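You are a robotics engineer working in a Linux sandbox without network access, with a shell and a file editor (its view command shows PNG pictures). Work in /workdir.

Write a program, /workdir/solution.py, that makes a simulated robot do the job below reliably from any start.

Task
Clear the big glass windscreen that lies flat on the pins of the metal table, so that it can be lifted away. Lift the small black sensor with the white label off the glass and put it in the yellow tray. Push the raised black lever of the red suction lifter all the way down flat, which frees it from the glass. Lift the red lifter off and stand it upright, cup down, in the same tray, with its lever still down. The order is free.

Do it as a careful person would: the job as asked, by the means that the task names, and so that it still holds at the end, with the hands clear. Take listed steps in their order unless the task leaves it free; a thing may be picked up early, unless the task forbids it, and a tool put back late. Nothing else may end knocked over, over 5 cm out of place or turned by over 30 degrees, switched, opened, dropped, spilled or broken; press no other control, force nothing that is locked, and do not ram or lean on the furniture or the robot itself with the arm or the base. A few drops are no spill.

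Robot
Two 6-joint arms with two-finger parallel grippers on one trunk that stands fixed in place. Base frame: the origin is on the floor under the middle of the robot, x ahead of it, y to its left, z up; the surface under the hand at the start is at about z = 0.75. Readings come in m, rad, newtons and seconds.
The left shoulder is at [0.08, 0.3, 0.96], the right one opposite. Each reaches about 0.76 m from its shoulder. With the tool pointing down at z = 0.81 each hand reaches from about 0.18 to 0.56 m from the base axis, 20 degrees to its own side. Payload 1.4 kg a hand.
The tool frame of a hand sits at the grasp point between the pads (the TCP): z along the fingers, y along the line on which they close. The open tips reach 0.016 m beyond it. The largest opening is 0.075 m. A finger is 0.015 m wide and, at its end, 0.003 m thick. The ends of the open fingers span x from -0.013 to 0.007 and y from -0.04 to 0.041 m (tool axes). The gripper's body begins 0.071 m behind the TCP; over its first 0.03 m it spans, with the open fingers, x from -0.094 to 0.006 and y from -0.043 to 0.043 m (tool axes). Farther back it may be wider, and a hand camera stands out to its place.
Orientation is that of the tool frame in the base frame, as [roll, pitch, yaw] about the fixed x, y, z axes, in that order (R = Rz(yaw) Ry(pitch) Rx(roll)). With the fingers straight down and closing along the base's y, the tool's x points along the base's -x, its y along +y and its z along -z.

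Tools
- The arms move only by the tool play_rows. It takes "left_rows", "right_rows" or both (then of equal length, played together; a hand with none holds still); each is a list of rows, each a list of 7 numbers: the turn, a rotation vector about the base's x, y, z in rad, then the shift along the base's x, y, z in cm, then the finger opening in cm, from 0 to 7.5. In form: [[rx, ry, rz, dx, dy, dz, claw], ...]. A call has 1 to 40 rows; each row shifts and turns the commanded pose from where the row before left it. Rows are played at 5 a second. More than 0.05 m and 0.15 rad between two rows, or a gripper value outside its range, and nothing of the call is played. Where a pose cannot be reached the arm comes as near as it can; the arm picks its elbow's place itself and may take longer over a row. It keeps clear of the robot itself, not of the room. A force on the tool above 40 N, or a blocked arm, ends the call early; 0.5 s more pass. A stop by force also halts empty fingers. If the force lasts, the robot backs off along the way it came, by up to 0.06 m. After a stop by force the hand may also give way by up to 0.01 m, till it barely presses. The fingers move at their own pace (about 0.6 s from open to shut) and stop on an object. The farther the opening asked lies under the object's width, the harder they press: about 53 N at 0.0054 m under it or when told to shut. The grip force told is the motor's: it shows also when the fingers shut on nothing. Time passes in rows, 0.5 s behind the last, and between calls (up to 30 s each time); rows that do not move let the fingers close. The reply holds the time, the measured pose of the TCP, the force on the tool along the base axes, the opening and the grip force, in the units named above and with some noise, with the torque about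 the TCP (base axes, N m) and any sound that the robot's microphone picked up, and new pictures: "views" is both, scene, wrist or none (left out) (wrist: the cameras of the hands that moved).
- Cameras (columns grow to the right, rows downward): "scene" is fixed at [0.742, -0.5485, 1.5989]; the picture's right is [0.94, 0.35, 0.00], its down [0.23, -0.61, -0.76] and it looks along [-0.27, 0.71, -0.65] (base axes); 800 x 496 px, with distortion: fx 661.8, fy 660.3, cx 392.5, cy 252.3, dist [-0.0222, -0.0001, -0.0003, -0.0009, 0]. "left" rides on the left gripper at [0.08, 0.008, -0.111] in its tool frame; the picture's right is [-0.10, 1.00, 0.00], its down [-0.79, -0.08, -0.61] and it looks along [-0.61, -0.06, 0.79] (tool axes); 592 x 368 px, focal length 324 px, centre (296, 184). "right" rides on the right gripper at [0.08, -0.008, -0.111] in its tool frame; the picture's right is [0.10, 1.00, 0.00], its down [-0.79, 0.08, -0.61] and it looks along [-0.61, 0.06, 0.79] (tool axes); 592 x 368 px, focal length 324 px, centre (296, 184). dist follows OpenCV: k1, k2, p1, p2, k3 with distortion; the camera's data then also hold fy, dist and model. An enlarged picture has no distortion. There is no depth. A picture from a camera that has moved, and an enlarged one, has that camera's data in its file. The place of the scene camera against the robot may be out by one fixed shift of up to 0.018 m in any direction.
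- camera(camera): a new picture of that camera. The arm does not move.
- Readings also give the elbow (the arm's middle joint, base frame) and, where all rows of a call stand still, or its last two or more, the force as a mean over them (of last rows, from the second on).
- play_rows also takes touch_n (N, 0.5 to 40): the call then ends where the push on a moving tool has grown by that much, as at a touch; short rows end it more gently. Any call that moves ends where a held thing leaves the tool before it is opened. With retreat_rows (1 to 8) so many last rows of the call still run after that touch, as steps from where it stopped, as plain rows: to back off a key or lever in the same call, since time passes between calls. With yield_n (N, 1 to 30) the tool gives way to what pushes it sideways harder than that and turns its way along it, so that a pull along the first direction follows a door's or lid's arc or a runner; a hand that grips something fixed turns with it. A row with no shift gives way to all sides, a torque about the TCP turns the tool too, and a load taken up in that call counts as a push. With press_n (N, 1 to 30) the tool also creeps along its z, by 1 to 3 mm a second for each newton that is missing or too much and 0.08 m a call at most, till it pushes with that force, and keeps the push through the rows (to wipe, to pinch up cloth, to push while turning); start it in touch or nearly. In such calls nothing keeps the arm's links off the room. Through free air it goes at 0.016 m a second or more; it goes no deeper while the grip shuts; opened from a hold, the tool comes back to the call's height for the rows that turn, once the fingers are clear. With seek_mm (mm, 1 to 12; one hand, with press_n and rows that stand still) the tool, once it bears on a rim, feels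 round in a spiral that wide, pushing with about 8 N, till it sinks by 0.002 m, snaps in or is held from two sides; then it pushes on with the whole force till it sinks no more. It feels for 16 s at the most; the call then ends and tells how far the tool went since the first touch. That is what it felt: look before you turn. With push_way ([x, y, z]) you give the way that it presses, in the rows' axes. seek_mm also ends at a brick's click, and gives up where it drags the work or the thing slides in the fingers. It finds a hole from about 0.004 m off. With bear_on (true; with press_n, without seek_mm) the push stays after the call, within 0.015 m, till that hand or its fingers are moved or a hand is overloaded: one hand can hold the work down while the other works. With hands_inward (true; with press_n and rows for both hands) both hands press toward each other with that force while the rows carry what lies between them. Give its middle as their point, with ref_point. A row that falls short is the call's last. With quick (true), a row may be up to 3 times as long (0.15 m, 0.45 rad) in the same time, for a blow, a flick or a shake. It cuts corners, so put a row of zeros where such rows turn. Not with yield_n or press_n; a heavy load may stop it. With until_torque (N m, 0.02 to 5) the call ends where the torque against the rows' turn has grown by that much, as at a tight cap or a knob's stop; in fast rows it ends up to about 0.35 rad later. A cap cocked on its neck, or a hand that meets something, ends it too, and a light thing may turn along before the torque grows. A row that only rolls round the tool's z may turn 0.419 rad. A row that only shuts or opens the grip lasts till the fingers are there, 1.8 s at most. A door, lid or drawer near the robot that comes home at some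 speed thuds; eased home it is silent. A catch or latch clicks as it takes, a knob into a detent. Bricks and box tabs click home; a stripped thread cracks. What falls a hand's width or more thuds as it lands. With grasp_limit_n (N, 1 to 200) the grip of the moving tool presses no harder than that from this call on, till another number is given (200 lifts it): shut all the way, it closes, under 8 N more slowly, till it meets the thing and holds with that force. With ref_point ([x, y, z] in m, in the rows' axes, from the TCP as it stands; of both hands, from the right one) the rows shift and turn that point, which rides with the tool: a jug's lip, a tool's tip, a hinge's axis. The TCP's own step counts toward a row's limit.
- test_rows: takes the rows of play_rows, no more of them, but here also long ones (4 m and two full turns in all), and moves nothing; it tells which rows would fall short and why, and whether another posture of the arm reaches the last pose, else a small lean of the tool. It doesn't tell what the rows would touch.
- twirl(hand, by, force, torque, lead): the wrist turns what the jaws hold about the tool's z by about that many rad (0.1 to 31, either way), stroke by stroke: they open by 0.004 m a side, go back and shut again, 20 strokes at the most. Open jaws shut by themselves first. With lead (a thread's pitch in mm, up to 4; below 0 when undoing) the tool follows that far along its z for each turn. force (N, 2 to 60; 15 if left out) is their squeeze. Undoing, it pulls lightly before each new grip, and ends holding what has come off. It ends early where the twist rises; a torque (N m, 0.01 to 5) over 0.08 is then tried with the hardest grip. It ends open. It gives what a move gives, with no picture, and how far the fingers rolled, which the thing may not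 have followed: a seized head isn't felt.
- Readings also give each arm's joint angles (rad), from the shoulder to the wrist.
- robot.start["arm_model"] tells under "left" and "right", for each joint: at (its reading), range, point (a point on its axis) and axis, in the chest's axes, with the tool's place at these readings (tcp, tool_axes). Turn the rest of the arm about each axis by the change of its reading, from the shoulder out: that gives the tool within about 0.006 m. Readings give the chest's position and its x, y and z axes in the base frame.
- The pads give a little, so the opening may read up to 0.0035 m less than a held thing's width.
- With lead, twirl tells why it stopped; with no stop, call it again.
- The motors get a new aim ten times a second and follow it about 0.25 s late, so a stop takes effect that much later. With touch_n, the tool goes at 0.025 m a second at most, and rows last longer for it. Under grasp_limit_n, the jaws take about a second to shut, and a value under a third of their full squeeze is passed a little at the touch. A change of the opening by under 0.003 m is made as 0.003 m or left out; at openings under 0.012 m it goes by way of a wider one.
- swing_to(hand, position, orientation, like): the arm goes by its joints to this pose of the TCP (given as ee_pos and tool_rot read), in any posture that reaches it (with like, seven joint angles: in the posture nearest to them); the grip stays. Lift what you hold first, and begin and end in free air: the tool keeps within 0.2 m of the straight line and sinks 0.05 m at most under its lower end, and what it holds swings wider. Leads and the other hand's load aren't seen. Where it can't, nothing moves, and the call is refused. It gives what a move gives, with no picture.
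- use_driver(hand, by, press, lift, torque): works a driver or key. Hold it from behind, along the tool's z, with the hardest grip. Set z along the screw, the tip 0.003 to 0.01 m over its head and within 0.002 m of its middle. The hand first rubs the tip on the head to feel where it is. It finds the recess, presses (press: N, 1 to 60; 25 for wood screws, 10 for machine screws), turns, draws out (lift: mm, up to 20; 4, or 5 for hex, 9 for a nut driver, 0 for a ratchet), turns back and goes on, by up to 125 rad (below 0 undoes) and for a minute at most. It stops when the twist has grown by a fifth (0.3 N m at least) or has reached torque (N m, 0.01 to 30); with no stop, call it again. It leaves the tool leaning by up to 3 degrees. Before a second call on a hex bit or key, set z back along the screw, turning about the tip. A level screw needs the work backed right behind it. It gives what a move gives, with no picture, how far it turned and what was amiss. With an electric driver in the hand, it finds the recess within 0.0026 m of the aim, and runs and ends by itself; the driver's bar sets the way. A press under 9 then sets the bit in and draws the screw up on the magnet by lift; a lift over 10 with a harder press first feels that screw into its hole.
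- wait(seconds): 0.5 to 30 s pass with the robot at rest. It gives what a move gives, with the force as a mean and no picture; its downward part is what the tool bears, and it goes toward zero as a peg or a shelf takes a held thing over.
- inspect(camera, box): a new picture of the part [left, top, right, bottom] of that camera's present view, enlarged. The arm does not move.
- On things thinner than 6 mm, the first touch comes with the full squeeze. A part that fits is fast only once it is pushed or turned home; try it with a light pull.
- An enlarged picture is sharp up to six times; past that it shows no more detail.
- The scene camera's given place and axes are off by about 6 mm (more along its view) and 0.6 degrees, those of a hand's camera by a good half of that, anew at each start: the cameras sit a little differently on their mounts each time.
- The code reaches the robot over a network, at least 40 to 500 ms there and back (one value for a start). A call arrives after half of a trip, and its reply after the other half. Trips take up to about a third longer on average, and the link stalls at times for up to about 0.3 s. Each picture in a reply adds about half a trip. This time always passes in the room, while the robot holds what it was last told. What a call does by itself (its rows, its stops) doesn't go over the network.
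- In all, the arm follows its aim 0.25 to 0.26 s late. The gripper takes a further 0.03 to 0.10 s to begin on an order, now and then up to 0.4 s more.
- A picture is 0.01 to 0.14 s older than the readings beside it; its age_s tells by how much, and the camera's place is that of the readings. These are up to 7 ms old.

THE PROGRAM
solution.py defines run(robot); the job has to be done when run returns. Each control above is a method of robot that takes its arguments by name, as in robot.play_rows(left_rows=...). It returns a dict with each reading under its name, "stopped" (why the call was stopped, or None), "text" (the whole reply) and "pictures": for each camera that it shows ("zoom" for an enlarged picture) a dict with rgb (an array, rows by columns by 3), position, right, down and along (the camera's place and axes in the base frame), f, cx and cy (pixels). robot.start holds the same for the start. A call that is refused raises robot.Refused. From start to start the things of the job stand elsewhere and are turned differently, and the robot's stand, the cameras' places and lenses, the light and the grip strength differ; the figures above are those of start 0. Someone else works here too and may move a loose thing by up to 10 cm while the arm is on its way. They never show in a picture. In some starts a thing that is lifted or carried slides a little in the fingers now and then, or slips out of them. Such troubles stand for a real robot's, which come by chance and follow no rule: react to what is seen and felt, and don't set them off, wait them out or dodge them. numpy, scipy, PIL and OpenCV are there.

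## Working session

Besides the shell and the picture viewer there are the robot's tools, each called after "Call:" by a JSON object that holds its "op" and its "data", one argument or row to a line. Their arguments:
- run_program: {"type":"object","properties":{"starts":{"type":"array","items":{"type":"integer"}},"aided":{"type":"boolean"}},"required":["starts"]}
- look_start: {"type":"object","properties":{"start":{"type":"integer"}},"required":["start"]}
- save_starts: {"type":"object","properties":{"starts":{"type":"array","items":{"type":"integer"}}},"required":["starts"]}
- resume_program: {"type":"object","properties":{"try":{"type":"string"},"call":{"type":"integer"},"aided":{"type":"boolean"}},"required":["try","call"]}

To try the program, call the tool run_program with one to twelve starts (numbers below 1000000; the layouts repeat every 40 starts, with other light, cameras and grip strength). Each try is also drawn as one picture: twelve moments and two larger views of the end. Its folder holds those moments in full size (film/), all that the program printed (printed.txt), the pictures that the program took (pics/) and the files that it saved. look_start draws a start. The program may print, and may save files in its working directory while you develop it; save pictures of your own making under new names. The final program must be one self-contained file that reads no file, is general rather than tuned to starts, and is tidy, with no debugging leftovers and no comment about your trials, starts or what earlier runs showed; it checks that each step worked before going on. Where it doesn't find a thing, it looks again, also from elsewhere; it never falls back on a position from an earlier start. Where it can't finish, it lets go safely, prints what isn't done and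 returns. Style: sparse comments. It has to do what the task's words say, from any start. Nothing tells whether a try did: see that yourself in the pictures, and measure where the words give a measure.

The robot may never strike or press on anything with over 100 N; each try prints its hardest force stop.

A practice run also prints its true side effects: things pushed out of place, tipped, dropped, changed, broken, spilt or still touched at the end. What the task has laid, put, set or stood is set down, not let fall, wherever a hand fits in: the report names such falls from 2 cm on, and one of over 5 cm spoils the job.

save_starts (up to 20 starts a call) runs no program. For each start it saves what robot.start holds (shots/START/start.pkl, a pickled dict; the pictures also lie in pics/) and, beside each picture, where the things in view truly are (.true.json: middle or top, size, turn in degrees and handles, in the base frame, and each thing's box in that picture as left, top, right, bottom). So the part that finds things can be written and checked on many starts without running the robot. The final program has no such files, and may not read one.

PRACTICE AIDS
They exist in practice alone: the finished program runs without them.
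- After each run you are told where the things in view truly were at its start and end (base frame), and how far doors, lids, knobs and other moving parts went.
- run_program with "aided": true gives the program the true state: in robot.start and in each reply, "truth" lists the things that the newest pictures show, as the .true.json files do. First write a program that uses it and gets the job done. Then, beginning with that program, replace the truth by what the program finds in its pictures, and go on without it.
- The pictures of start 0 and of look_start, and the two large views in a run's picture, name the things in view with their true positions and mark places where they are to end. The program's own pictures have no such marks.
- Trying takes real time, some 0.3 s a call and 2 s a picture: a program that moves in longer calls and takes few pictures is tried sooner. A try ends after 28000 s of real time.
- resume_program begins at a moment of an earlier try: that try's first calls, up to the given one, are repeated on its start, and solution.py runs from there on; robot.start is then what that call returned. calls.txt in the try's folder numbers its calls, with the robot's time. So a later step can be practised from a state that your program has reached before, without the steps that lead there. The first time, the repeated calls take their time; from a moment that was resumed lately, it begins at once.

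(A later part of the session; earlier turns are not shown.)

```bash
cd /workdir; cat dev/src/7_job.py; cat dev/debug.py
```

```text
# ---------------------------------------------------------------- the job

THINGS = dict(lifter=LIFTER, tray=TRAY, sensor=SENSOR)
REGIONS = dict(glass=[(0.68, 0.1), (0.68, -0.14), (0.52, -0.4), (0.4, -0.58)],
               table=[(0.38, 0.05), (0.36, -0.15), (0.36, 0.26), (0.22, -0.3)])


class Job:
    def __init__(self, robot):
        self.robot, self.belief = robot, Belief(robot.start)
        self.arms = [Arm(robot, side, self.belief) for side in SIDES]
        self.planner = Planner(self.belief, self.arms)
        self.seen = {side: set() for side in SIDES}

    # ------------------------------------------------------------ moving

    def margin(self, arm):
        return 0.06 if not self.seen[arm.side] else 0.035 if arm.load else 0.025

    def park(self, arm):
        if np.abs(arm.goal - PARKED[arm.side]).max() > 0.05:
            arm.trim *= 0
            arm.follow(self.planner.route(arm, PARKED[arm.side], self.margin(arm)))

    def travel(self, arm, q):
        self.park(next(idle for idle in self.arms if idle is not arm))
        if not arm.held:
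            arm.trim *= 0
        arm.follow(self.planner.route(arm, q, self.margin(arm)), pace=0.025 if arm.held else 0.035, rest=2)

    def approach(self, plan, thing):
        """Goes to the plan's first stage, has a last look, and returns the stages fitted to what it shows."""
        arm, stages = plan.arm, plan.stages
        relative = inverse(self.belief.pose(thing.name)) @ stages @ inverse(arm.hold)
        if not arm.held and arm.claw != plan.claw:
            arm.grip(plan.claw)
        self.travel(arm, arm.solve(stages[0]))
        confirmed = self.glance(arm, thing) or self.survey(thing)
        if not confirmed:
            self.look(arm, thing, arm.goal)
        stages = self.belief.pose(thing.name) @ relative @ arm.hold
        if np.abs(untwist(inverse(stages[1]) @ plan.stages[1]) / ([7 * DEG] * 3 + [0.015] * 3)).max() > 1:
            raise Setback(f'the {thing.name} has moved, or what the hand holds')
        if not confirmed:
            self.travel(arm, arm.solve(stages[0]))
        arm.slide(stages[0])
        arm.settle()
        return stages

    # ------------------------------------------------------------ looking

    def survey(self, *things):
        view = self.belief.scene_view(self.robot.camera(camera='scene')['pictures']['scene'])
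        return all([self.belief.sight(thing, view) for thing in things])

    def glance(self, arm, thing):
        """Sights the thing with the hand's camera, and whatever else is in plain view."""
        belief, picture = self.belief, self.robot.camera(camera=arm.side)['pictures'][arm.side]
        if arm.held == 'lifter':
            arm.hold = belief.hold(picture, arm.side, arm.hold)
        view = belief.hand_view(arm.side, picture, arm.q, arm.load, arm.unhidden())
        seen = {thing.name} if belief.sight(thing, view) else set()
        for other in THINGS.values():
            if other is not thing and other.name in belief.anchor and other.name != arm.held:
                plain = self.planner.showing(arm, arm.q[None], apply(belief.pose(other.name), other.marks))[0] > 0.7
                if plain and belief.sight(other, view, roam=False):
                    seen.add(other.name)
        self.seen[arm.side] |= seen
        if thing is LIFTER and 'lifter' in seen:
            self.planner.lever = lever_angle(view, inverse(view.pose(belief.x)) @ belief.pose('lifter'))
        return thing.name in seen

    def look(self, arm, thing, near):
        """Takes the hand's camera to a good view of the thing, near the joint angles of the work."""
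        tried = []
        for _ in range(3):
            marks = apply(self.belief.pose(thing.name), thing.marks)
            self.travel(arm, self.planner.viewpoint(arm, marks, thing.name, near, self.margin(arm), tried))
            if self.glance(arm, thing):
                return
            tried.append(position(arm.tool() @ self.belief.camera(arm.side)))
            self.survey(thing)
        self.find(thing)
        raise Setback(f'the {thing.name} was not where it was expected')

    def find(self, thing):
        """Searches the glass and the table, first with the fixed camera and then with the hands' cameras."""
        busy = [arm for arm in self.arms if arm.held]
        if not busy:
            for arm in self.arms:
                self.park(arm)
        if self.survey(thing):
            return
        for support in ('table',) if thing is TRAY else ('glass', 'table') if thing.name in self.belief.anchor else ('glass',):
            for x, y in REGIONS[support]:
                marks = ring(0.12, LIFTER_SEAT if support == 'glass' else TABLE_TOP, 10) + [x, y, 0]
                arm = busy[0] if busy else self.nearest(shift(x, y))
                try:
                    self.travel(arm, self.planner.viewpoint(arm, marks, thing.name, self.facing(arm, shift(x, y)), 0.06))
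                except Setback:
                    continue
                if self.glance(arm, thing):
                    return
        raise Setback(f'the {thing.name} is nowhere to be seen')

    def nearest(self, T):
        return min(self.arms, key=lambda arm: np.linalg.norm(position(T) - position(arm.base)))

    def facing(self, arm, T):
        return np.array([bearing(arm.base, T), 0.3, 1.3, 0.9, 0, 0])

    def acquaint(self, arm):
        """Views of the large things tell how the arm truly stands."""
        for thing in (LIFTER, TRAY):
            if thing.name not in self.seen[arm.side]:
                self.look(arm, thing, self.facing(arm, self.belief.pose(thing.name)))

    def prepare(self, make_plan, thing):
        """Plans, looks at the thing closely with the chosen arm, and plans again."""
        plan = make_plan(self.arms)
        arm = plan.arm or self.nearest(self.belief.pose(thing.name))
        self.acquaint(arm)
        self.look(arm, thing, arm.solve(plan.stages[0]) if plan.arm and slack(arm.solve(plan.stages[0])) > 0
                  else self.facing(arm, self.belief.pose(thing.name)))
        plan = make_plan([arm])
        if not plan.arm:
            raise Setback(f'the {arm.side} arm cannot get at the {thing.name}')
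        return plan

    # ------------------------------------------------------------ the sensor

    def cup_costs(self):
        if self.belief.support('lifter') == 'tray':
            return np.zeros(1)
        grasps = [grasp for arm in self.arms for grasp in self.planner.bar_grasps(arm, ignore=['lever', 'sensor'])]
        costs = np.array([min((grasp.cost + self.planner.lifter_spots(grasp.arm, grasp.hold, corner[None]).cost
                               for grasp in grasps), default=np.inf) for corner in CUP_CORNERS])
        return np.minimum(costs, 20) - min(costs.min(), 20)

    def sensor_plan(self, arms):
        """A grasp if there is a good one, else a drag that leads to one."""
        S, plans = self.belief.pose('sensor'), []
        for arm in arms:
            grasp = self.planner.sensor_grasp(arm, S)
            drag = self.planner.sensor_drag(arm, S) if grasp.cost > 1.5 and self.belief.support('sensor') == 'glass' else Plan()
            plan = cheapest([grasp, drag._replace(cost=drag.cost + 0.5)])
            if plan.arm:
                hold = grasp.hold if plan is grasp else placed(pointing(0, 45 * DEG), (0, 0, 0.013), PINCH)
                plans.append(plan._replace(cost=plan.cost + min(6, self.planner.sensor_spots(arm, hold, 0).cost)))
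        return cheapest(plans)

    def fetch_sensor(self):
        plan = self.prepare(self.sensor_plan, SENSOR)
        arm = plan.arm
        stages = self.approach(plan, SENSOR)
        if plan.hold is None:
            self.drag_sensor(arm, *stages[1:])
            return
        arm.slide(stages[1], pace=0.008)
        if arm.miss()[Z] > 0.012:
            arm.slide(stages[0])
            raise Setback('a finger met something on its way round the sensor')
        arm.settle()
        arm.grip(0)
        if abs(arm.width - 2 * SENSOR_HALF @ np.abs(plan.hold[:2, Y])) > 0.005:
            arm.grip(OPEN)
            arm.slide(stages[0])
            raise Setback('the grasp missed the sensor')
        arm.held, arm.hold = 'sensor', plan.hold
        arm.slide(stages[2])

    def drag_sensor(self, arm, on, half, end, off):
        press = (0, 0, -2.0)
        arm.slide(on, pace=0.005, force=press)
        arm.slide(half, end, pace=0.008, force=press)
        arm.slide(off)
        tip = position(end @ shift(*TIP))
        self.belief.put('sensor', self.belief.resting(SENSOR, 'glass', *tip[:2], heading(self.belief.pose('sensor'))))

    def place_sensor(self, arm):
        plan = self.planner.sensor_spots(arm, arm.hold, self.cup_costs())
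        self.set_down(plan if plan.cost < 7 else cheapest([plan._replace(cost=plan.cost - 5), self.planner.relay(arm, arm.hold)]))

    # ------------------------------------------------------------ the lifter

    def push_lever(self):
        plan = self.prepare(lambda arms: cheapest(map(self.planner.lever_push, arms)), LIFTER)
        if self.planner.lever < LEVER_RAISED / 4:
            return
        arm = plan.arm
        stages = self.approach(plan, LIFTER)
        for stage, angle in zip(stages[1:], LEVER_ARC):
            arm.slide(stage, pace=0.005, force=(self.belief.pose('lifter') @ turn(Y, angle))[:3, Z] * -3)
        arm.slide(stages[-1])
        self.planner.lever = 0

    def lifter_plan(self, arms):
        grasps = [grasp for arm in arms for grasp in self.planner.bar_grasps(arm)]
        return cheapest(grasp._replace(cost=grasp.cost + self.planner.lifter_spots(grasp.arm, grasp.hold).cost) for grasp in grasps)

    def fetch_lifter(self):
        plan = self.prepare(self.lifter_plan, LIFTER)
        if self.planner.lever > LEVER_RAISED / 4:
            raise Setback('the lever is not down')
        arm = plan.arm
        before, around, lifted = self.approach(plan, LIFTER)
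        arm.slide(around, pace=0.008)
        arm.settle()
        arm.grip(0)
        if abs(arm.width - 2 * BAR_RADIUS) > 0.004:
            arm.grip(plan.claw)
            arm.slide(before)
            raise Setback("the grasp missed the lifter's bar")
        arm.held, arm.hold = 'lifter', inverse(self.belief.pose('lifter')) @ arm.tool()
        for share, T in zip((0.5, 1, 1), line(around, lifted, 4)[1:]):
            arm.load = share * LIFTER_WEIGHT
            arm.slide(T, pace=0.006)
        arm.settle(0.005, 2)

    def place_lifter(self, arm):
        plan = self.planner.lifter_spots(arm, arm.hold)
        self.look(arm, TRAY, arm.solve(plan.stages[0]) if plan.arm else arm.goal)
        self.set_down(self.planner.lifter_spots(arm, arm.hold))

    def set_down(self, plan):
        if not plan.arm:
            raise Setback('there is no way to set it down in the tray')
        arm, thing = plan.arm, THINGS[plan.arm.held]
        over, down, back = self.approach(plan, TRAY)
        arm.slide(raised(down, 0.012), pace=0.008)
        if arm.miss()[Z] > 0.013:
            arm.slide(over)
            raise Setback(f'the {thing.name} met something on its way down')
        arm.settle()
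        for share in (0.5, 0) if arm.load else (0,):
            arm.load, arm.trim = share * arm.load, share * arm.trim if arm.load else arm.trim
            arm.slide(raised(down, -0.003), pace=0.005)
        T = arm.tool() @ inverse(arm.hold)
        arm.grip(plan.claw)
        arm.held, arm.hold = None, np.eye(4)
        self.belief.put(thing.name, self.belief.resting(thing, 'table', *position(T)[:2], heading(T)))
        arm.slide(back, pace=0.008)
        self.look(arm, thing, arm.goal)

    # ------------------------------------------------------------ the whole

    def begin(self):
        view = self.belief.scene_view(self.robot.start['pictures']['scene'])
        if self.belief.sight(LIFTER, view):
            self.belief.sight(TRAY, view)
            self.belief.sight(SENSOR, view)
        for arm in self.arms:
            arm.follow([arm.solve(raised(arm.tool(), 0.06)), arm.goal - [0, 0.55, 0, 0, 0, 0], PARKED[arm.side]])
            arm.anchor()

    def undone(self):
        held = [arm.held for arm in self.arms]
        return ([f'the {name} is not in the tray' for name in ('sensor', 'lifter') if name in held or self.belief.support(name) != 'tray']
                + ['the lever is not down'] * int(self.planner.lever > LEVER_RAISED / 4))

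    def step(self):
        belief = self.belief
        for thing in THINGS.values():
            if thing.name not in belief.anchor:
                self.find(thing)
        for arm in self.arms:
            if arm.held:
                return (self.place_sensor if arm.held == 'sensor' else self.place_lifter)(arm)
        if belief.support('sensor') != 'tray' and (belief.support('lifter') == 'tray' or self.sensor_plan(self.arms).arm):
            self.fetch_sensor()
        elif self.planner.lever > LEVER_RAISED / 4:
            self.push_lever()
        else:
            self.fetch_lifter()

    def recover(self):
        for arm in self.arms:
            if arm.held and arm.width < 0.012:
                thing, arm.held, arm.hold, arm.load = THINGS[arm.held], None, np.eye(4), 0.0
                self.find(thing)

    def run(self):
        self.begin()
        for _ in range(20):
            if not self.undone():
                break
            try:
                self.recover()
                self.step()
            except Setback as setback:
                print(f'Setback: {setback}.')
        for arm in self.arms:
            self.park(arm)
        print('Not done: ' + '; '.join(self.undone()) if self.undone() else 'Done.')


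def run(robot):
    Job(robot).run()


# ================= development harness
import pickle, time, traceback
np.set_printoptions(precision=1, suppress=True, linewidth=200)
LOG, EVENTS, TRUTH, NOW = [], [], {}, {'n': 0, 't': 0}
def ev(*a):
    EVENTS.append('%3d %5.1f ' % (NOW['n'], NOW['t']) + ' '.join(map(str, a)))
class Spy:
    def __init__(s, robot): s.robot, s.start, s.Refused = robot, robot.start, robot.Refused; s.take(robot.start)
    def take(s, r):
        NOW['t'] = r.get('time_s', NOW['t'])
        for t in r.get('truth') or []: TRUTH[t['name']] = {**TRUTH.get(t['name'], {}), **t}
    def __getattr__(s, name):
        def call(**k):
            r = getattr(s.robot, name)(**k); NOW['n'] += 1; s.take(r)
            j = NOW.get('job')
            LOG.append(dict(n=NOW['n'], name=name, reply=r, args=k, arms=j and {a.side: dict(load=a.load, held=a.held, hold=a.hold, goal=a.goal.copy(), aim=a.aim.copy(), trim=a.trim.copy()) for a in j.arms}))
            if 'heard' in r['text']: ev('   ', [x for x in r['text'].split('\n') if 'heard' in x])
            if r.get('stopped'): ev('   STOP', r['stopped'])
            return r
        return call
def true_pose(name):
    t = TRUTH.get({'lifter': 'suction lifter', 'tray': 'kit tray', 'sensor': 'rain sensor'}[name])
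    if not t or 'centre' not in t: return None
    c = np.array(t['centre']); yaw = t['yaw'] + (90 if name == 'lifter' else 0)
    return c, yaw, t.get('tilt')
def err(b, name):
    t = true_pose(name)
    if t is None or name not in b.anchor: return ''
    T = b.pose(name) @ shift(z={'lifter': 0.0485, 'tray': 0.0175, 'sensor': 0.011}[name]); m = 360 if name == 'sensor' else 180
    return 'err ' + str(np.r_[1000 * (position(T) - t[0]), (heading(T) / DEG - t[1] + m / 2) % m - m / 2].round().astype(int))
def wrap(cls, name, after):
    f = getattr(cls, name)
    def g(s, *a, **k):
        r = f(s, *a, **k); after(s, r, *a, **k); return r
    setattr(cls, name, g)
def lean_of(T): return np.degrees(np.arccos(-T[2, 2]))
wrap(Belief, 'fit', lambda s, r, *a: NOW.setdefault('q', []).append('%.2f/%.1f' % (r.quality, r.extent)))
_sight = Belief.sight
def sight(s, thing, view, roam=True):
    rel = lambda: position(inverse(view.pose(s.x)) @ s.pose(thing.name)) if thing.name in s.anchor else np.full(3, np.nan)
    NOW['q'] = []; a = rel(); anchor = s.anchor.get(thing.name); r = _sight(s, thing, view, roam); b = rel()
    ev('    sight', thing.name, 'scene' if view.f > 450 else 'hand', 'ok' if r else 'MISS', 'NEW' * (s.anchor.get(thing.name) is not anchor), ' '.join(NOW['q'][:4]), 'd', 1000 * (b - a), 'range %.2f' % np.linalg.norm(b), err(s, thing.name)); return r
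Belief.sight = sight
_hold = Belief.hold
def hold(s, view, side, h):
    r = _hold(s, view, side, h); v = untwist(h @ inverse(r)); ev('    hold', 'MISS' * (r is h), v[:3] / DEG, v[3:] * 1000); return r
Belief.hold = hold
_lever = lever_angle
def lever_angle(*a):
    r = _lever(*a); ev('    lever seen %.0f' % (r / DEG), 'true', TRUTH.get('red lifter lever', {}).get('now')); return r
def state(a): return 'miss %s lean %.0f q %s' % ((1000 * a.miss()).round().astype(int), lean_of(a.tool()), np.array2string(a.q, precision=2))
wrap(Job, 'travel', lambda s, r, a, q: ev('  travel', a.side, state(a), held_err(a), things()))
wrap(Arm, 'settle', lambda a, r, *x, **k: ev('  settle', (1000 * a.miss()).round().astype(int), 'trim', a.trim / DEG))
def in_tray(name):
    t, y = true_pose(name), true_pose('tray')
    if not t or not y or t[0][2] > 0.9: return ''
    return ' tray' + str((1000 * position(inverse(shift(*y[0]) @ turn(Z, y[1] * DEG)) @ shift(*t[0]))[:2]).round().astype(int))
def held_err(a):
    if not a.held or not true_pose(a.held): return ''
    return 'HELD' + str((1000 * (position(a.tool() @ inverse(a.hold) @ shift(z={'lifter': 0.0485, 'sensor': 0.011}[a.held])) - true_pose(a.held)[0])).round().astype(int))
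def things(): return ' '.join('%s %s y%.0f t%s%s' % (n[0], (1000 * t[0]).round().astype(int), t[1], t[2], in_tray(n)) for n in ('sensor', 'lifter') for t in [true_pose(n)] if t)
wrap(Arm, 'slide', lambda a, r, *x, **k: ev('  slide', (1000 * a.miss()).round().astype(int), (1000 * position(a.tool())).round().astype(int), held_err(a), things(), TRUTH.get('red lifter lever', {}).get('now', '')))
wrap(Arm, 'grip', lambda a, r, c: ev('  grip', c, a.width, things()))
def announce(name):
    f = getattr(Job, name)
    def g(s, *a, **k):
        p = a[0] if a and isinstance(a[0], Plan) else None
        ev(name.upper(), *(['cost %.1f' % p.cost, p.arm and 'lean %.0f' % lean_of(p.stages[1])] if p else [x.name for x in a if hasattr(x, 'name')]))
        try: return f(s, *a, **k)
        except Setback as e: ev('SETBACK in', name, e); raise
    setattr(Job, name, g)
for _n in ('fetch_sensor', 'drag_sensor', 'place_sensor', 'push_lever', 'fetch_lifter', 'place_lifter', 'approach', 'look', 'find'): announce(_n)
def planned(s, r, plan, thing):
    if plan.arm.held:
        T = inverse(s.belief.pose('tray')) @ r[1] @ inverse(plan.arm.hold)
        ev('  spot', (1000 * position(T)).round().astype(int), 'yaw %.0f tilt %.0f' % (heading(T) / DEG, tilt(T) / DEG), 'tray', err(s.belief, 'tray'))
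wrap(Job, 'approach', planned)
def run(robot):
    t0 = time.process_time()
    try:
        job = NOW['job'] = Job(Spy(robot)); job.run()
    except Exception:
        print(traceback.format_exc()[-900:]); ev(traceback.format_exc())
    b = NOW['job'].belief
    for s in SIDES: ev(s, b.x[b.part[s]][:6] / DEG, b.x[b.part[s]][6:9] * 1000, b.x[b.part[s]][9:12] / DEG, b.x[b.part[s]][12:] * 1000)
    print('calls', NOW['n'], 'time', NOW['t'], 'cpu %.0f' % (time.process_time() - t0))
    open('events.txt', 'w').write('\n'.join(EVENTS) + '\n'); pickle.dump([robot.start] + LOG, open('log.pkl', 'wb'))
```

View /workdir/start0/pics/000_scene.png

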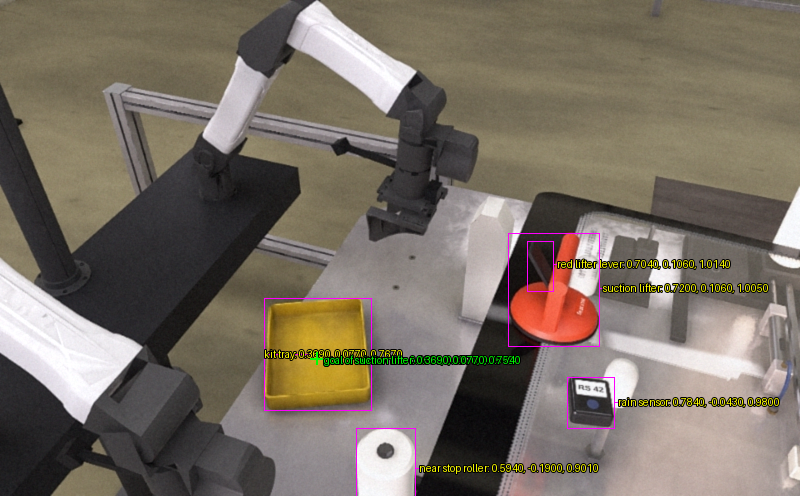

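```bash
cd /workdir; ls runs; cut -c1-230 runs/016_start9/events.txt
```

```text
002_start1
004_start0
005_start0
006_start0
006_start5
007_start0
007_start21
008_start0
009_start0
010_start0
011_start0
012_start0
013_start0
014_start5
015_start5
016_start1
016_start3
016_start6
016_start9
017_start1
018_start1
018_start41
018_start5
  0   0.0     sight lifter scene ok NEW 1.00/1.0 d [nan nan nan] range 0.81 err [ 10 -12   0  -2]
  0   0.0     sight tray scene ok NEW 1.00/1.0 d [nan nan nan] range 1.11 err [ -4 -30   0   0]
  0   0.0     sight sensor scene ok NEW 0.90/1.0 0.22/1.0 0.24/1.0 d [nan nan nan] range 0.97 err [  6 -33   0   0]
  4  17.8 FETCH_SENSOR
  4  17.8 LOOK lifter
  6  34.2   travel right miss [1 0 0] lean 62 q [ 0.7   0.5   0.76  0.81  0.31 -1.11]  s [ 673 -112  983] y-76 t2 l [ 620  106 1005] y0 t6
  7  34.2     sight lifter hand ok  1.00/1.0 d [10.  12.4 17.1] range 0.35 err [ 5 -6  1 -1]
  7  34.2     lever seen 52 true 51.9
  7  34.2 LOOK tray
  8  42.3   travel right miss [-2 -3 -2] lean 14 q [ 0.64  0.53  1.53  1.25 -0.21  0.3 ]  s [ 673 -112  983] y-76 t2 l [ 620  106 1005] y0 t6
  9  42.3     sight tray hand ok  0.97/1.0 d [ 7.  11.6 12.4] range 0.27 err [ 3 -5  0  0]
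  9  42.3 LOOK sensor
 11  54.8   travel right miss [ 1 -1  3] lean 68 q [ 0.37  0.83  0.64  0.49  0.   -1.35]  s [ 673 -112  983] y-76 t2 l [ 620  106 1005] y0 t6
 12  54.8     sight sensor hand ok  0.98/1.0 d [4.3 8.1 3.3] range 0.17 err [ 7 -4  0 -1]
 12  54.8 APPROACH cost 3.1 lean 50
 13  58.5   grip 0 0.0 s [ 673 -112  983] y-76 t2 l [ 620  106 1005] y0 t6
 15  71.6   travel right miss [-1 -1  3] lean 50 q [0.24 0.73 0.75 0.8  0.04 1.62]  s [ 673 -112  983] y-76 t2 l [ 620  106 1005] y0 t6
 16  71.6     sight sensor hand ok  0.86/1.0 d [-1.1  3.   2.5] range 0.19 err [ 6 -5  0 -1]
 17  73.8   slide [0 0 1] [ 665 -118 1027]  s [ 673 -112  983] y-76 t2 l [ 620  106 1005] y0 t6 51.9
 17  73.8   settle [0 0 1] trim [0. 0. 0. 0. 0. 0.]
 17  73.8 DRAG_SENSOR
 18  76.3   slide [2 0 3] [ 667 -117 1008]  s [ 675 -112  983] y-76 t2 l [ 620  106 1005] y0 t6 51.9
 19  81.7   slide [ -4  -2 -16] [ 584 -142  991]  s [ 674 -112  983] y-76 t2 l [ 620  106 1005] y0 t6 51.9
 20  84.0   slide [ 0 -1 -3] [ 588 -141 1038]  s [ 674 -112  983] y-76 t2 l [ 620  106 1005] y0 t6 51.9
 20  84.0 FETCH_SENSOR
 20  84.0 LOOK sensor
 22  96.0   travel right miss [1 0 2] lean 53 q [ 0.4   0.63  0.74  0.9   0.33 -0.74]  s [ 674 -112  983] y-76 t2 l [ 620  106 1005] y0 t6
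 23  96.0     sight sensor hand ok NEW -0.37/1.0 0.76/1.0 0.82/1.0 0.06/1.0 d [-39.3  -5.5 111.5] range 0.28 err [  38    9   -1 -178]
 23  96.0     sight lifter hand ok  0.89/0.8 d [-1.9  1.7 -0.9] range 0.38 err [ 9 -1  1  0]
 23  96.0 APPROACH cost 3.5 lean 58
 24 104.1   travel right miss [ 0 -1  1] lean 57 q [ 0.38  0.83  0.71  0.6   0.09 -1.56]  s [ 674 -112  983] y-76 t2 l [ 620  106 1005] y0 t6
 25 104.1     sight sensor hand MISS  -3.08/1.0 0.51/1.0 -0.08/1.0 -0.20/1.0 d [0. 0. 0.] range 0.19 err [  38    8   -1 -179]
 26 104.1     sight sensor scene MISS  -5.90/1.0 0.23/1.0 0.21/1.0 0.14/1.0 d [0. 0. 0.] range 0.96 err [  38    8   -1 -179]
 26 104.1 LOOK sensor
 27 110.8   travel right miss [1 2 4] lean 71 q [ 0.46  0.88  0.67  0.35  0.16 -1.77]  s [ 674 -112  983] y-76 t2 l [ 620  106 1005] y0 t6
 28 110.8     sight sensor hand MISS  -0.39/1.0 0.54/1.0 -0.09/1.0 -0.28/1.0 d [0. 0. 0.] range 0.19 err [  38    8   -1 -179]
 29 110.8     sight sensor scene MISS  -1.64/1.0 0.21/1.0 0.24/1.0 0.14/1.0 d [0. 0. 0.] range 0.96 err [  38    8   -1 -179]
 30 117.8   travel right miss [-1  0  2] lean 76 q [ 0.3   0.9   0.69  0.23 -0.27 -1.7 ]  s [ 674 -112  983] y-76 t2 l [ 620  106 1005] y0 t6
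 31 117.8     sight sensor hand ok NEW -0.29/1.0 0.83/1.0 -0.04/1.0 -0.21/1.0 d [  4.7  31.8 -18.6] range 0.18 err [ 2 -1  0 -1]
 31 117.8 SETBACK in approach the sensor has moved, or what the hand holds
 31 117.8 SETBACK in fetch_sensor the sensor has moved, or what the hand holds
 31 117.8 FETCH_SENSOR
 31 117.8 LOOK sensor
 32 128.8   travel right miss [ 1  1 -7] lean 55 q [ 0.39  0.69  0.77  0.73 -0.15 -1.7 ]  s [ 674 -112  983] y-76 t2 l [ 620  106 1005] y0 t6
 33 128.8     sight sensor hand ok  1.01/1.0 d [-2.3 -1.7 -0.7] range 0.19 err [ 3 -2  0 -1]
 33 128.8 APPROACH cost 3.1 lean 50
 35 141.0   travel right miss [ 0 -1  1] lean 50 q [0.27 0.73 0.76 0.8  0.12 1.6 ]  s [ 738 -104  983] y-77 t2 l [ 620  106 1005] y0 t6
 36 141.0     sight sensor hand ok NEW -1.61/1.0 0.81/1.0 0.69/1.0 -0.49/1.0 d [ 42.  -21.1  52.5] range 0.24 err [ 9 -9  0 -1]
 36 141.0 SETBACK in approach the sensor has moved, or what the hand holds
 36 141.0 SETBACK in fetch_sensor the sensor has moved, or what the hand holds
 36 141.0 FETCH_SENSOR
 36 141.0 LOOK sensor
 37 151.9   travel right miss [ 0  0 -1] lean 71 q [0.23 0.99 0.48 0.44 0.29 1.77]  s [ 738 -104  983] y-77 t2 l [ 620  106 1005] y0 t6
 38 151.9     sight sensor hand ok  0.97/1.0 d [-0.4  1.3 -2.1] range 0.16 err [ 7 -9  0 -1]
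 38 151.9 APPROACH cost 3.8 lean 64
 40 168.6   travel right miss [ 1  0 -2] lean 64 q [ 0.36  0.92  0.67  0.44  0.09 -1.56]  s [ 738 -104  983] y-77 t2 l [ 620  106 1005] y0 t6
 41 168.6     sight sensor hand MISS  0.53/1.0 0.53/1.0 -0.04/1.0 -0.20/1.0 d [0. 0. 0.] range 0.18 err [ 7 -9  0 -1]
 42 168.6     sight sensor scene ok  0.82/1.0 d [-1.8  0.1  1. ] range 0.97 err [  8 -10   0  -1]
 43 172.5   slide [ 1  1 -1] [ 732 -118 1022]  s [ 738 -104  983] y-77 t2 l [ 620  106 1005] y0 t6 51.9
 43 172.5   settle [ 1  1 -1] trim [0. 0. 0. 0. 0. 0.]
 43 172.5 DRAG_SENSOR
 44 174.9   slide [2 3 4] [ 733 -117 1007]  s [ 740 -104  983] y-77 t2 l [ 620  106 1005] y0 t6 51.9
 45 183.0   slide [4 1 3] [ 576 -105 1006]  s [589 -91 982] y-83 t2 l [ 620  106 1005] y0 t6 51.9
 46 185.2   slide [ 1 -1 -4] [ 573 -107 1034]  s [588 -92 983] y-83 t2 l [ 620  106 1005] y0 t6 51.9
 46 185.2 FETCH_SENSOR
 46 185.2 LOOK sensor
 48 198.8   travel right miss [ 1 -2  1] lean 51 q [0.33 0.69 0.64 0.92 0.02 1.43]  s [588 -92 983] y-83 t2 l [ 620  106 1005] y0 t6
 49 198.8     sight sensor hand ok  0.98/1.0 d [ 6.9 -0.2  6.1] range 0.19 err [ 5 -7  0 -1]
 49 198.8 APPROACH cost 2.8 lean 44
 50 201.6   grip 0.075 0.075 s [588 -92 983] y-83 t2 l [ 620  106 1005] y0 t6
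 51 207.7   travel right miss [-3  0 -7] lean 43 q [0.45 0.61 0.75 1.07 0.27 0.24]  s [588 -92 983] y-83 t2 l [ 620  106 1005] y0 t6
 52 207.7     sight sensor hand ok  0.65/1.0 0.66/1.0 0.52/1.0 -0.29/1.0 d [ 1.8 -0.2  3.7] range 0.19 err [ 7 -7  0  0]
 53 210.9   slide [-1  0 -4] [ 567 -101 1030]  s [588 -92 983] y-83 t2 l [ 620  106 1005] y0 t6 51.9
 57 217.4   settle [ 0  1 -1] trim [ 0.1  0.2  0.3 -0.1  0.1 -0.2]
 58 220.1   slide [3 1 1] [585 -99 991]  s [588 -92 983] y-83 t2 l [ 620  106 1005] y0 t6 51.9
 60 223.4   settle [1 0 1] trim [ 0.1 -0.2  1.4  0.1 -0.1 -0.1]
 61 225.2   grip 0 0.0449 s [588 -91 983] y-83 t2 l [ 620  106 1005] y0 t6
 62 227.6   slide [ -5  -3 -12] [ 576 -103 1018] HELD[ 9 -8  2] s [ 580  -94 1008] y-83 t4 l [ 620  106 1005] y0 t6 51.9
 62 227.6 PLACE_SENSOR
 62 227.6 APPROACH cost 2.0 lean 23
 63 236.8   travel right miss [-7 -7 -7] lean 21 q [0.84 0.31 1.87 0.59 0.06 0.15] HELD[ 3 -6  2] s [301 -37 820] y-51 t25 tray[-50 -35] l [ 620  106 1005] y0 t6
 64 236.8     sight tray hand ok  1.00/0.5 1.00/0.5 d [-0.   0.9  1.4] range 0.22 err [ 2 -6  0  0]
 65 239.1   slide [-8 -8 -8] [296 -48 833] HELD[ 2 -9  2] s [300 -34 819] y-51 t25 tray[-53 -35] l [ 620  106 1005] y0 t6 51.9
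 66 240.7   settle [-1 -1  0] trim [-0.  -0.2 -0.   0.1 -0.  -0.1]
 66 240.7   spot [-54 -29  14] yaw 25 tilt 22 tray err [ 2 -6  0  0]
 67 243.6   slide [0 1 0] [304 -40 797] HELD[ 3 -9  4] s [308 -25 782] y-51 t24 tray[-60 -25] l [ 620  106 1005] y0 t6 51.9
 67 243.6   settle [0 1 0] trim [-0.  -0.2 -0.   0.1 -0.  -0.1]
 68 245.8   slide [3 4 7] [306 -37 789] HELD[  2 -10   3] s [312 -21 775] y-51 t22 tray[-63 -20] l [ 620  106 1005] y0 t6 51.9
 69 248.1   grip 0.056999999999999995 0.0569 s [312 -20 765] y-52 t0 tray[-63 -19] l [ 620  106 1005] y0 t6
 70 251.1   slide [0 1 1] [304 -39 837]  s [312 -20 765] y-52 t0 tray[-63 -19] l [ 620  106 1005] y0 t6 51.9
 70 251.1 LOOK sensor
 71 253.6   travel right miss [-1 -1 -2] lean 20 q [0.8  0.44 1.7  0.66 0.02 0.24]  s [312 -20 765] y-52 t0 tray[-63 -19] l [ 620  106 1005] y0 t6
 72 253.6     sight sensor hand ok  1.00/1.0 d [1.4 3.1 1.5] range 0.19 err [  0 -10   1  -1]
 72 253.6 PUSH_LEVER
 72 253.6 LOOK lifter
 75 273.2   travel left miss [ 0 -2 -2] lean 56 q [-0.26  0.39  0.82  0.95  0.17  1.36]  s [312 -20 765] y-52 t0 tray[-63 -19] l [ 620  106 1005] y0 t6
 76 273.2     sight lifter hand ok  1.00/1.0 d [-4.1  3.6 -1.7] range 0.31 err [ 5 -4  1  0]
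 76 273.2     lever seen 52 true 51.9
 76 273.2 LOOK tray
 77 282.2   travel left miss [ 1 -1  1] lean 22 q [-0.96  0.54  1.45  0.76 -0.04 -0.42]  s [312 -20 765] y-52 t0 tray[-63 -19] l [ 620  106 1005] y0 t6
 78 282.2     sight tray hand ok  1.00/1.0 d [ 2.   3.1 -0.2] range 0.23 err [ 1 -7  0  0]
 78 282.2     sight sensor hand ok  0.88/1.0 d [ 3.3 -0.3 -3.7] range 0.19 err [-2 -8  1  0]
 78 282.2 LOOK lifter
 79 290.8   travel left miss [ 0 -2 -4] lean 53 q [-0.53  0.37  1.02  0.85 -0.35  1.28]  s [312 -20 765] y-52 t0 tray[-63 -19] l [ 620  106 1005] y0 t6
 80 290.8     sight lifter hand ok  1.00/1.0 d [-1.5 -2.1 -1. ] range 0.28 err [ 5 -4  1  0]
 80 290.8     lever seen 52 true 51.9
 80 290.8 APPROACH cost 0.0 lean 53
 81 293.4   grip 0 0.0 s [312 -20 765] y-52 t0 tray[-63 -19] l [ 620  106 1005] y0 t6
 82 301.0   travel left miss [1 0 0] lean 53 q [-0.35  0.34  1.15  0.72 -0.24 -1.52]  s [312 -20 765] y-52 t0 tray[-63 -19] l [ 620  106 1005] y0 t6
 83 301.0     sight lifter hand ok  1.00/1.0 d [0.9 2.  1.9] range 0.23 err [ 4 -3  1  0]
 83 301.0     lever seen 52 true 51.9
 84 303.2   slide [ 2  0 -1] [ 581  107 1072]  s [312 -20 765] y-52 t0 tray[-63 -19] l [ 620  106 1005] y0 t6 51.9
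 85 304.9   settle [ 0  1 -1] trim [-0.  -0.5  0.4 -0.  -0.  -0. ]
 86 307.7   slide [-4 -4  8] [ 576  101 1055]  s [312 -20 765] y-52 t0 tray[-63 -19] l [ 620  106 1005] y0 t6 45.1
 87 309.9   slide [-10  -3 -16] [ 562  101 1025]  s [312 -20 765] y-52 t0 tray[-63 -19] l [ 620  106 1005] y0 t6 14.2
 88 312.2     ['heard: click']
 88 312.2   slide [-10  -2 -19] [ 554  102 1013]  s [312 -20 765] y-52 t0 tray[-63 -19] l [ 620  106 1005] y0 t6 -0.0
 89 314.6   slide [-4 -1 -7] [ 554  101 1012]  s [312 -20 765] y-52 t0 tray[-63 -19] l [ 620  106 1005] y0 t6 -0.0
 90 316.9   slide [ 2 -2  5] [ 557   99 1009]  s [312 -20 765] y-52 t0 tray[-63 -19] l [ 620  106 1005] y0 t6 -0.0
 91 319.3   slide [-1 -1 -2] [ 531  105 1054]  s [312 -20 765] y-52 t0 tray[-63 -19] l [ 620  106 1005] y0 t6 -0.0
 91 319.3 FETCH_LIFTER
 91 319.3 LOOK lifter
 92 327.4   travel left miss [ 0 -1  2] lean 72 q [-0.53  0.24  1.44  0.21 -0.37  1.59]  s [312 -20 765] y-52 t0 tray[-63 -19] l [ 620  106 1005] y0 t6
 93 327.4     sight lifter hand ok  1.00/1.0 d [-0.1  3.8  1.2] range 0.28 err [ 4 -3  1  0]
 93 327.4     lever seen 0 true -0.0
 93 327.4 APPROACH cost 1.8 lean 71
 94 330.3   grip 0.048 0.0483 s [312 -20 765] y-52 t0 tray[-63 -19] l [ 620  106 1005] y0 t6
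 95 333.0   travel left miss [ 0 -2  0] lean 71 q [-0.53  0.3   1.54  0.07 -0.39  1.29]  s [312 -20 765] y-52 t0 tray[-63 -19] l [ 620  106 1005] y0 t6
 96 333.0     sight lifter hand ok  0.98/1.0 d [ 1.3  0.5 -0.5] range 0.22 err [ 3 -3  1  0]
 96 333.0     lever seen 0 true -0.0
 97 335.2   slide [ 0 -1 -2] [ 579  115 1056]  s [312 -20 765] y-52 t0 tray[-63 -19] l [ 620  106 1005] y0 t6 -0.0
 99 338.5   settle [0 2 1] trim [ 0.1 -0.4 -0.1 -0.   0.1  0. ]
100 341.5   slide [-1  1  1] [ 624  110 1042]  s [312 -20 765] y-52 t0 tray[-63 -19] l [ 620  106 1005] y0 t6 -0.0
100 341.5   settle [-1  1  1] trim [ 0.1 -0.4 -0.1 -0.   0.1  0. ]
101 343.6   grip 0 0.021 s [312 -20 765] y-52 t0 tray[-63 -19] l [ 620  106 1005] y0 t6
102 345.6   slide [ -2   2 -11] [ 624  111 1045] HELD[ 3 -2  2] s [312 -20 765] y-52 t0 tray[-63 -19] l [ 618  106 1007] y0 t5 -0.0
103 347.6   slide [ 0  1 -6] [ 625  110 1065] HELD[ 3 -2  1] s [312 -20 765] y-52 t0 tray[-63 -19] l [ 621  105 1028] y0 t6 -0.0
104 349.7   slide [-1  2 -5] [ 625  111 1082] HELD[ 2 -2  1] s [312 -20 765] y-52 t0 tray[-63 -19] l [ 621  106 1045] y0 t6 -0.0
105 351.3   settle [-1 -1  2] trim [ 0.  -0.4 -0.3 -0.2 -0.2 -0.1]
105 351.3 PLACE_LIFTER
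105 351.3 LOOK tray
107 361.9   travel left miss [ 2 -1  2] lean 75 q [-1.33  0.36  2.   -0.16 -1.19  1.  ] HELD[ 15 -13  -2] s [312 -20 765] y-52 t0 tray[-63 -19] l [301   0 907] y-4 t5
108 361.9     hold MISS [ 0. -0.  0.] [0. 0. 0.]
108 361.9     sight tray hand MISS  0.25/0.1 d [0. 0. 0.] range 0.31 err [ 0 -8  0  0]
109 361.9     sight tray scene ok  1.00/1.0 d [1.4 0.7 0.4] range 1.11 err [-1 -8  0  0]
110 368.0   travel left miss [ 0 -2  3] lean 61 q [-1.24  0.37  1.61  0.43 -0.94  1.11] HELD[ 15 -14  -7] s [312 -20 765] y-52 t0 tray[-63 -19] l [332 -32 949] y-14 t19
111 368.0     hold  [-1.7  3.9 -3.8] [-19.1   4.8   5.5]
111 368.0     sight tray hand MISS  0.29/0.2 d [0. 0. 0.] range 0.34 err [-1 -8  0  0]
112 368.0     sight tray scene ok  1.00/1.0 d [0.8 0.4 0.7] range 1.11 err [-1 -9  0  0]
113 372.1   travel left miss [2 0 5] lean 61 q [-1.15  0.24  1.53  0.54 -0.85  1.32] HELD[ 2 -6  2] s [312 -20 765] y-52 t0 tray[-63 -19] l [ 361  -15 1020] y-19 t23
114 372.1     hold  [ 0.  -0.1 -0.9] [-0.1 -0.  -0.1]
114 372.1     sight tray hand MISS  0.55/0.2 d [0. 0. 0.] range 0.41 err [-1 -9  0  0]
115 372.1     sight tray scene ok  1.00/1.0 d [0.4 0.2 0.8] range 1.11 err [-1 -9  0  0]
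115 372.1 FIND tray
116 372.1     sight tray scene ok  1.00/1.0 d [0.3 0.2 0.6] range 1.11 err [ -1 -10   0   0]
116 372.1 SETBACK in look the tray was not where it was expected
116 372.1 SETBACK in place_lifter the tray was not where it was expected
116 372.1 PLACE_LIFTER
116 372.1 LOOK tray
116 372.1 SETBACK in look the left arm finds no view of the tray
116 372.1 SETBACK in place_lifter the left arm finds no view of the tray
116 372.1 PLACE_LIFTER
116 372.1 LOOK tray
117 381.6   travel left miss [ 1 -3  6] lean 69 q [-1.09 -0.07  2.56 -0.59 -0.19  1.73] HELD[ 1 -6  4] s [312 -20 765] y-52 t0 tray[-63 -19] l [295  23 916] y-56 t13
118 381.6     hold  [ 0.1 -0.1  0.7] [0.1 0.3 0. ]
118 381.6     sight tray hand ok  1.00/0.7 1.00/0.7 1.00/0.7 d [-2.8 -3.  -2.6] range 0.34 err [ -1 -10   0   0]
118 381.6 APPROACH cost 1.3 lean 66
119 387.3   travel left miss [ 0 -2  3] lean 66 q [-1.03  0.5   1.95 -0.49  0.01  1.58] HELD[-2 -9  2] s [312 -20 765] y-52 t0 tray[-63 -19] l [ 363 -110  866] y-60 t7 tray[37  8]
120 387.3     hold  [-0.1  0.  -0.2] [-0.1 -0.2  0. ]
120 387.3     sight tray hand MISS  0.28/0.1 d [0. 0. 0.] range 0.22 err [ -1 -10   0   0]
121 387.3     sight tray scene ok  1.00/1.0 d [0.2 0.1 0.6] range 1.11 err [ -1 -10   0   0]
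122 390.2   slide [ 1 -2  4] [ 369 -137  899] HELD[-3 -9  3] s [312 -20 765] y-52 t0 tray[-63 -19] l [ 364 -110  866] y-60 t7 tray[37  9] -0.0
124 393.5   settle [1 1 0] trim [ 0.2 -0.1  0.4 -0.6  0.2 -0. ]
124 393.5   spot [28  6 12] yaw 16 tilt 8 tray err [ -1 -10   0   0]
125 396.1   slide [0 3 0] [ 368 -132  851] HELD[-4 -8  0] s [312 -20 765] y-52 t0 tray[-63 -19] l [ 364 -106  821] y-60 t8 tray[33 10] -0.0
126 397.8   settle [ 0  0 -1] trim [ 0.1  0.3  0.2 -1.1  0.1  0. ]
127 400.0   slide [ 0 -1  3] [ 368 -136  840] HELD[-5 -9  1] s [316 -25 765] y-52 t0 tray[-63 -19] l [ 366 -109  809] y-60 t7 tray[31  9] -0.0
128 401.6   slide [ 0 -2  4] [ 368 -137  841] HELD[ -5 -11   2] s [316 -25 765] y-52 t0 tray[-63 -19] l [ 366 -109  809] y-60 t7 tray[31  9] -0.0
129 404.3   grip 0.048 0.0483 s [317 -28 765] y-52 t0 tray[-63 -20] l [ 364 -108  802] y-58 t0 tray[26  6]
130 407.4   slide [ 1  0 -1] [350 -99 857]  s [317 -28 765] y-52 t0 tray[-63 -20] l [ 364 -108  802] y-58 t0 tray[26  6] -0.0
130 407.4 LOOK lifter
131 410.3   travel left miss [1 0 0] lean 70 q [-1.11  0.47  2.24 -0.81 -0.21  1.54]  s [317 -28 765] y-52 t0 tray[-63 -20] l [ 364 -108  802] y-58 t0 tray[26  6]
132 410.3     sight lifter hand ok  0.97/1.0 d [ 4.9 -1.4  4.4] range 0.25 err [ -5 -12   1   0]
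132 410.3     lever seen 0 true -0.0
134 423.8 left [ 0.3  2.1 -2.   0.5  1.8  0.7] [-3.1  2.6  2.5] [ 0.5  0.5 -0. ] [ 3.4 -1.7 -1.4]
134 423.8 right [-0.4 -1.4  4.1 -3.3 -0.6 -0.6] [ 0.5 -3.9 12.7] [ 0.1 -0.2  0.6] [-0.6 -0.5 -7.2]
```

```bash
cd /workdir; cat dev/p1.py; cat dev/lib.py; cat dev/pics.py; cat dev/x1.py; cat dev/tab.py
```

```text
exec(open('dev/lib.py').read())
class Fake:
    def __init__(s,d): s.start=d
def setup(s):
    d,T=load(s); b=Belief(d); b.x[:9]=0; b.x[15:24]=0
    for n in T: b.put(n,T[n])
    b.copy('lifter','station')
    arms=[Arm(Fake(d),side,b) for side in SIDES]
    for a in arms: a.q=a.goal=PARKED[a.side]
    return b,arms,Planner(b,arms)
def lean(T): return np.degrees(np.arccos(-T[2,2]))
if __name__=='__main__':
  for s in (map(int,sys.argv[1:]) if sys.argv[1:] else STARTS):
    b,arms,P=setup(s); t0=time.time(); o=f'{s:2d}'
    S=b.pose('sensor')
    for a in arms:
        g=P.sensor_grasp(a,S); o+=f' | {a.side[0]} g {g.cost:4.1f}'+(f' l{lean(g.stages[1]):2.0f}' if g.arm else '    ')
        dr=P.sensor_drag(a,S) if g.cost>1.5 else Plan(); o+=f' d {dr.cost:4.1f}'+(f' {100*np.linalg.norm(position(dr.stages[1])-position(dr.stages[3])):2.0f}cm' if dr.arm else '     ')
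        hold=g.hold if g.arm else placed(pointing(0,45*DEG),[0,0,0.013],PINCH)
        p=P.sensor_spots(a,hold,np.zeros(4)); o+=f' p {p.cost:4.1f}'+(f' l{lean(p.stages[1]):2.0f}' if p.arm else '    ')
    t1=time.time()
    lv=cheapest([P.lever_push(a) for a in arms]); o+=f' | lever {lv.cost:4.1f}'
    P.lever=0
    gs=[g for a in arms for g in P.bar_grasps(a)]
    ps=[P.lifter_spots(g.arm,g.hold) for g in gs]
    k=np.argmin([g.cost+p.cost for g,p in zip(gs,ps)])
    o+=f' bar n{len(gs)} {gs[k].arm.side[0]} {gs[k].cost:4.1f} l{lean(gs[k].stages[1]):2.0f} p {ps[k].cost:4.1f}'+(f' l{lean(ps[k].stages[1]):2.0f}' if ps[k].arm else '    ')
    print(o,'%.0f+%.0fs'%(t1-t0,time.time()-t1),flush=True)
import glob,pickle,json,sys,time
for f in sorted(glob.glob('/workdir/dev/src/[1-6]*.py')): exec(compile(open(f).read(),f,'exec'))
np.set_printoptions(precision=1,suppress=True,linewidth=200)
from PIL import Image
STARTS=[s for s in range(40) if s!=7]
def load(s):
    d=pickle.load(open(f'/workdir/shots/{s}/start.pkl','rb')); T=[]
    for c in ('left','right','scene'): T+=json.load(open(f'/workdir/shots/{s}/pics/000_{c}.true.json'))['things']
    return d,true_poses(T)
def true_poses(things):
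    T={}
    for x in things: T[x['name']]={**T.get(x['name'],{}),**x}
    o={}
    if 'suction lifter' in T:
        t=T['suction lifter']; R=turn(Z,(t['yaw']+90)*DEG)@turn(X,-5.8*DEG if t['centre'][2]>0.9 else 0); o['lifter']=placed(R,t['centre'],(0,0,0.0485))
    if 'kit tray' in T:
        t=T['kit tray']; o['tray']=shift(*t.get('centre',t.get('top'))[:2],0.75)@turn(Z,t['yaw']*DEG)
    if 'rain sensor' in T:
        t=T['rain sensor']; a=heading(o['lifter']) if 'lifter' in o else 0
        o['sensor']=placed(turn(Z,a)@turn(X,-t['tilt']*DEG)@turn(Z,t['yaw']*DEG-a),t['centre'],(0,0,0.011))
    return o
def perr(A,B,two=True):
    a=(heading(A)-heading(B))/DEG; m=180 if two else 360
    return np.r_[1000*(position(A)-position(B)),(a+m/2)%m-m/2]
SENSOR_BOX=[corners([0,0,0.011],[.023,.028,.011])]
def overlay(view,b,names=('lifter','tray','sensor')):
    im=view.rgb.copy()
    for n,parts in(('lifter',LIFTER_RED),('tray',TRAY_YELLOW),('sensor',SENSOR_BOX)):
        if n in b.anchor and n in names:
            for p in parts:
                c=apply(inverse(view.pose(b.x))@b.pose(n),p)
                if c[:,2].min()>0.01: cv2.polylines(im,[(cv2.convexHull(view.pixels(c).astype(np.float32))*16).astype(np.int32)],True,(0,255,0),1,cv2.LINE_AA,4)
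    return im
import pickle,sys
from PIL import Image,ImageDraw
L=pickle.load(open(f'runs/{sys.argv[1]}/log.pkl','rb')); ns=list(map(int,sys.argv[2:]))
ims=[(e['n'],p['rgb']) for e in L[1:] for p in e['reply'].get('pictures',{}).values() if not ns or e['n'] in ns]
c=3 if len(ims)>4 else 2; w,h=(533,331) if c==3 else (740,460)
M=Image.new('RGB',(w*c,h*((len(ims)+c-1)//c)))
for i,(n,r) in enumerate(ims):
    a=Image.fromarray(r).resize((w,h),Image.LANCZOS); ImageDraw.Draw(a).text((5,5),str(n),fill=(0,255,0),font_size=20); M.paste(a,(w*(i%c),h*(i//c)))
M.save('/tmp/p.png')

class Quit(Exception): pass
def drag_test(s, arm, on, half, end, off):
    b = s.belief; offset = position(b.pose('sensor') @ shift(z=0.011)) - true_pose('sensor')[0]
    az = bearing(arm.base, b.pose('sensor')); u = np.array([np.cos(az), np.sin(az), 0])
    sense = lambda: true_pose('sensor')[0].copy()
    print('grip', LOG[-1]['reply'][arm.side + '_grasp_force'])
    for lean, roll in ((45, -85), (45, -30), (45, 0), (58, -85), (58, -55), (70, -85), (70, -65), (70, 85)):
        O = pointing(az, lean * DEG, roll * DEG); out = []
        for N, mu in ((1.5, 0.7), (5, 0.7)):
            for sign in (-1, 1):
                top = sense() + offset + [0, 0, 0.013] - 0.004 * u * sign
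                at = lambda d, z: placed(O, top + d * u + [0, 0, z], TIP)
                if slack(arm.solve(at(0.02, 0))) < 0: continue
                s.travel(arm, arm.solve(at(0, 0.015))); arm.settle(0.003, 1)
                arm.slide(at(0, 0.0), pace=0.005)
                arm.slide(at(0, 0), pace=0.005, force=(0, 0, -N))
                p1, t1 = sense(), position(arm.tool())
                arm.slide(at(sign * 0.02, 0), pace=0.004, force=np.array([0, 0, -N]) + sign * mu * N * u)
                p2, t2 = sense(), position(arm.tool())
                arm.slide(at(sign * 0.02, 0.015))
                out.append('%3.0f/%3.0f' % (1000 * (p2 - p1) @ u, 1000 * (t2 - t1) @ u))
        print(lean, roll, ' | '.join(out))
    raise Quit
Job.drag_sensor = drag_test
import pickle, json, os, numpy as np
from PIL import Image, ImageDraw
np.set_printoptions(precision=3,suppress=True,linewidth=200)
S=[]
for s in sorted(map(int,os.listdir('shots'))):
    if not os.path.exists(f'shots/{s}/start.pkl'): continue
    d=pickle.load(open(f'shots/{s}/start.pkl','rb'))
    T={}
    for c in ('left','right','scene'):
        for x in json.load(open(f'shots/{s}/pics/000_{c}.true.json'))['things']:
            T[x['name']+('_t' if 'top' in x else '')]=x
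    g=lambda n,k: T.get(n,{}).get(k)
    tr=g('kit tray_t','top') or g('kit tray','centre')
    print(s,'Lif',g('suction lifter','centre'),g('suction lifter','yaw'),'S',g('rain sensor','centre'),g('rain sensor','yaw'),'T',tr[:2] if tr else None,g('kit tray_t','yaw'),'L',np.round(d['left_ee_pos'],2),'R',np.round(d['right_ee_pos'],2), set(T)-{'kit tray','kit tray_t','suction lifter','rain sensor','red lifter lever','near stop roller','far stop roller','glass feeler'} or '')
    S.append((s,d['pictures']['scene']['rgb']))
for k in range(0,len(S),12):
    im=Image.new('RGB',(533*3,330*4))
    for i,(s,r) in enumerate(S[k:k+12]):
        a=Image.fromarray(r).resize((533,330),Image.LANCZOS); ImageDraw.Draw(a).text((5,5),str(s),fill=(0,255,0),font_size=20)
        im.paste(a,(533*(i%3),330*(i//3)))
    im.save(f'dev/sheet{k//12}.png')
```

```bash
cd /workdir; python3 dev/pics.py 016_start9 16 23 25 41 52 108 111 118 120
```

```text
(no output)
```

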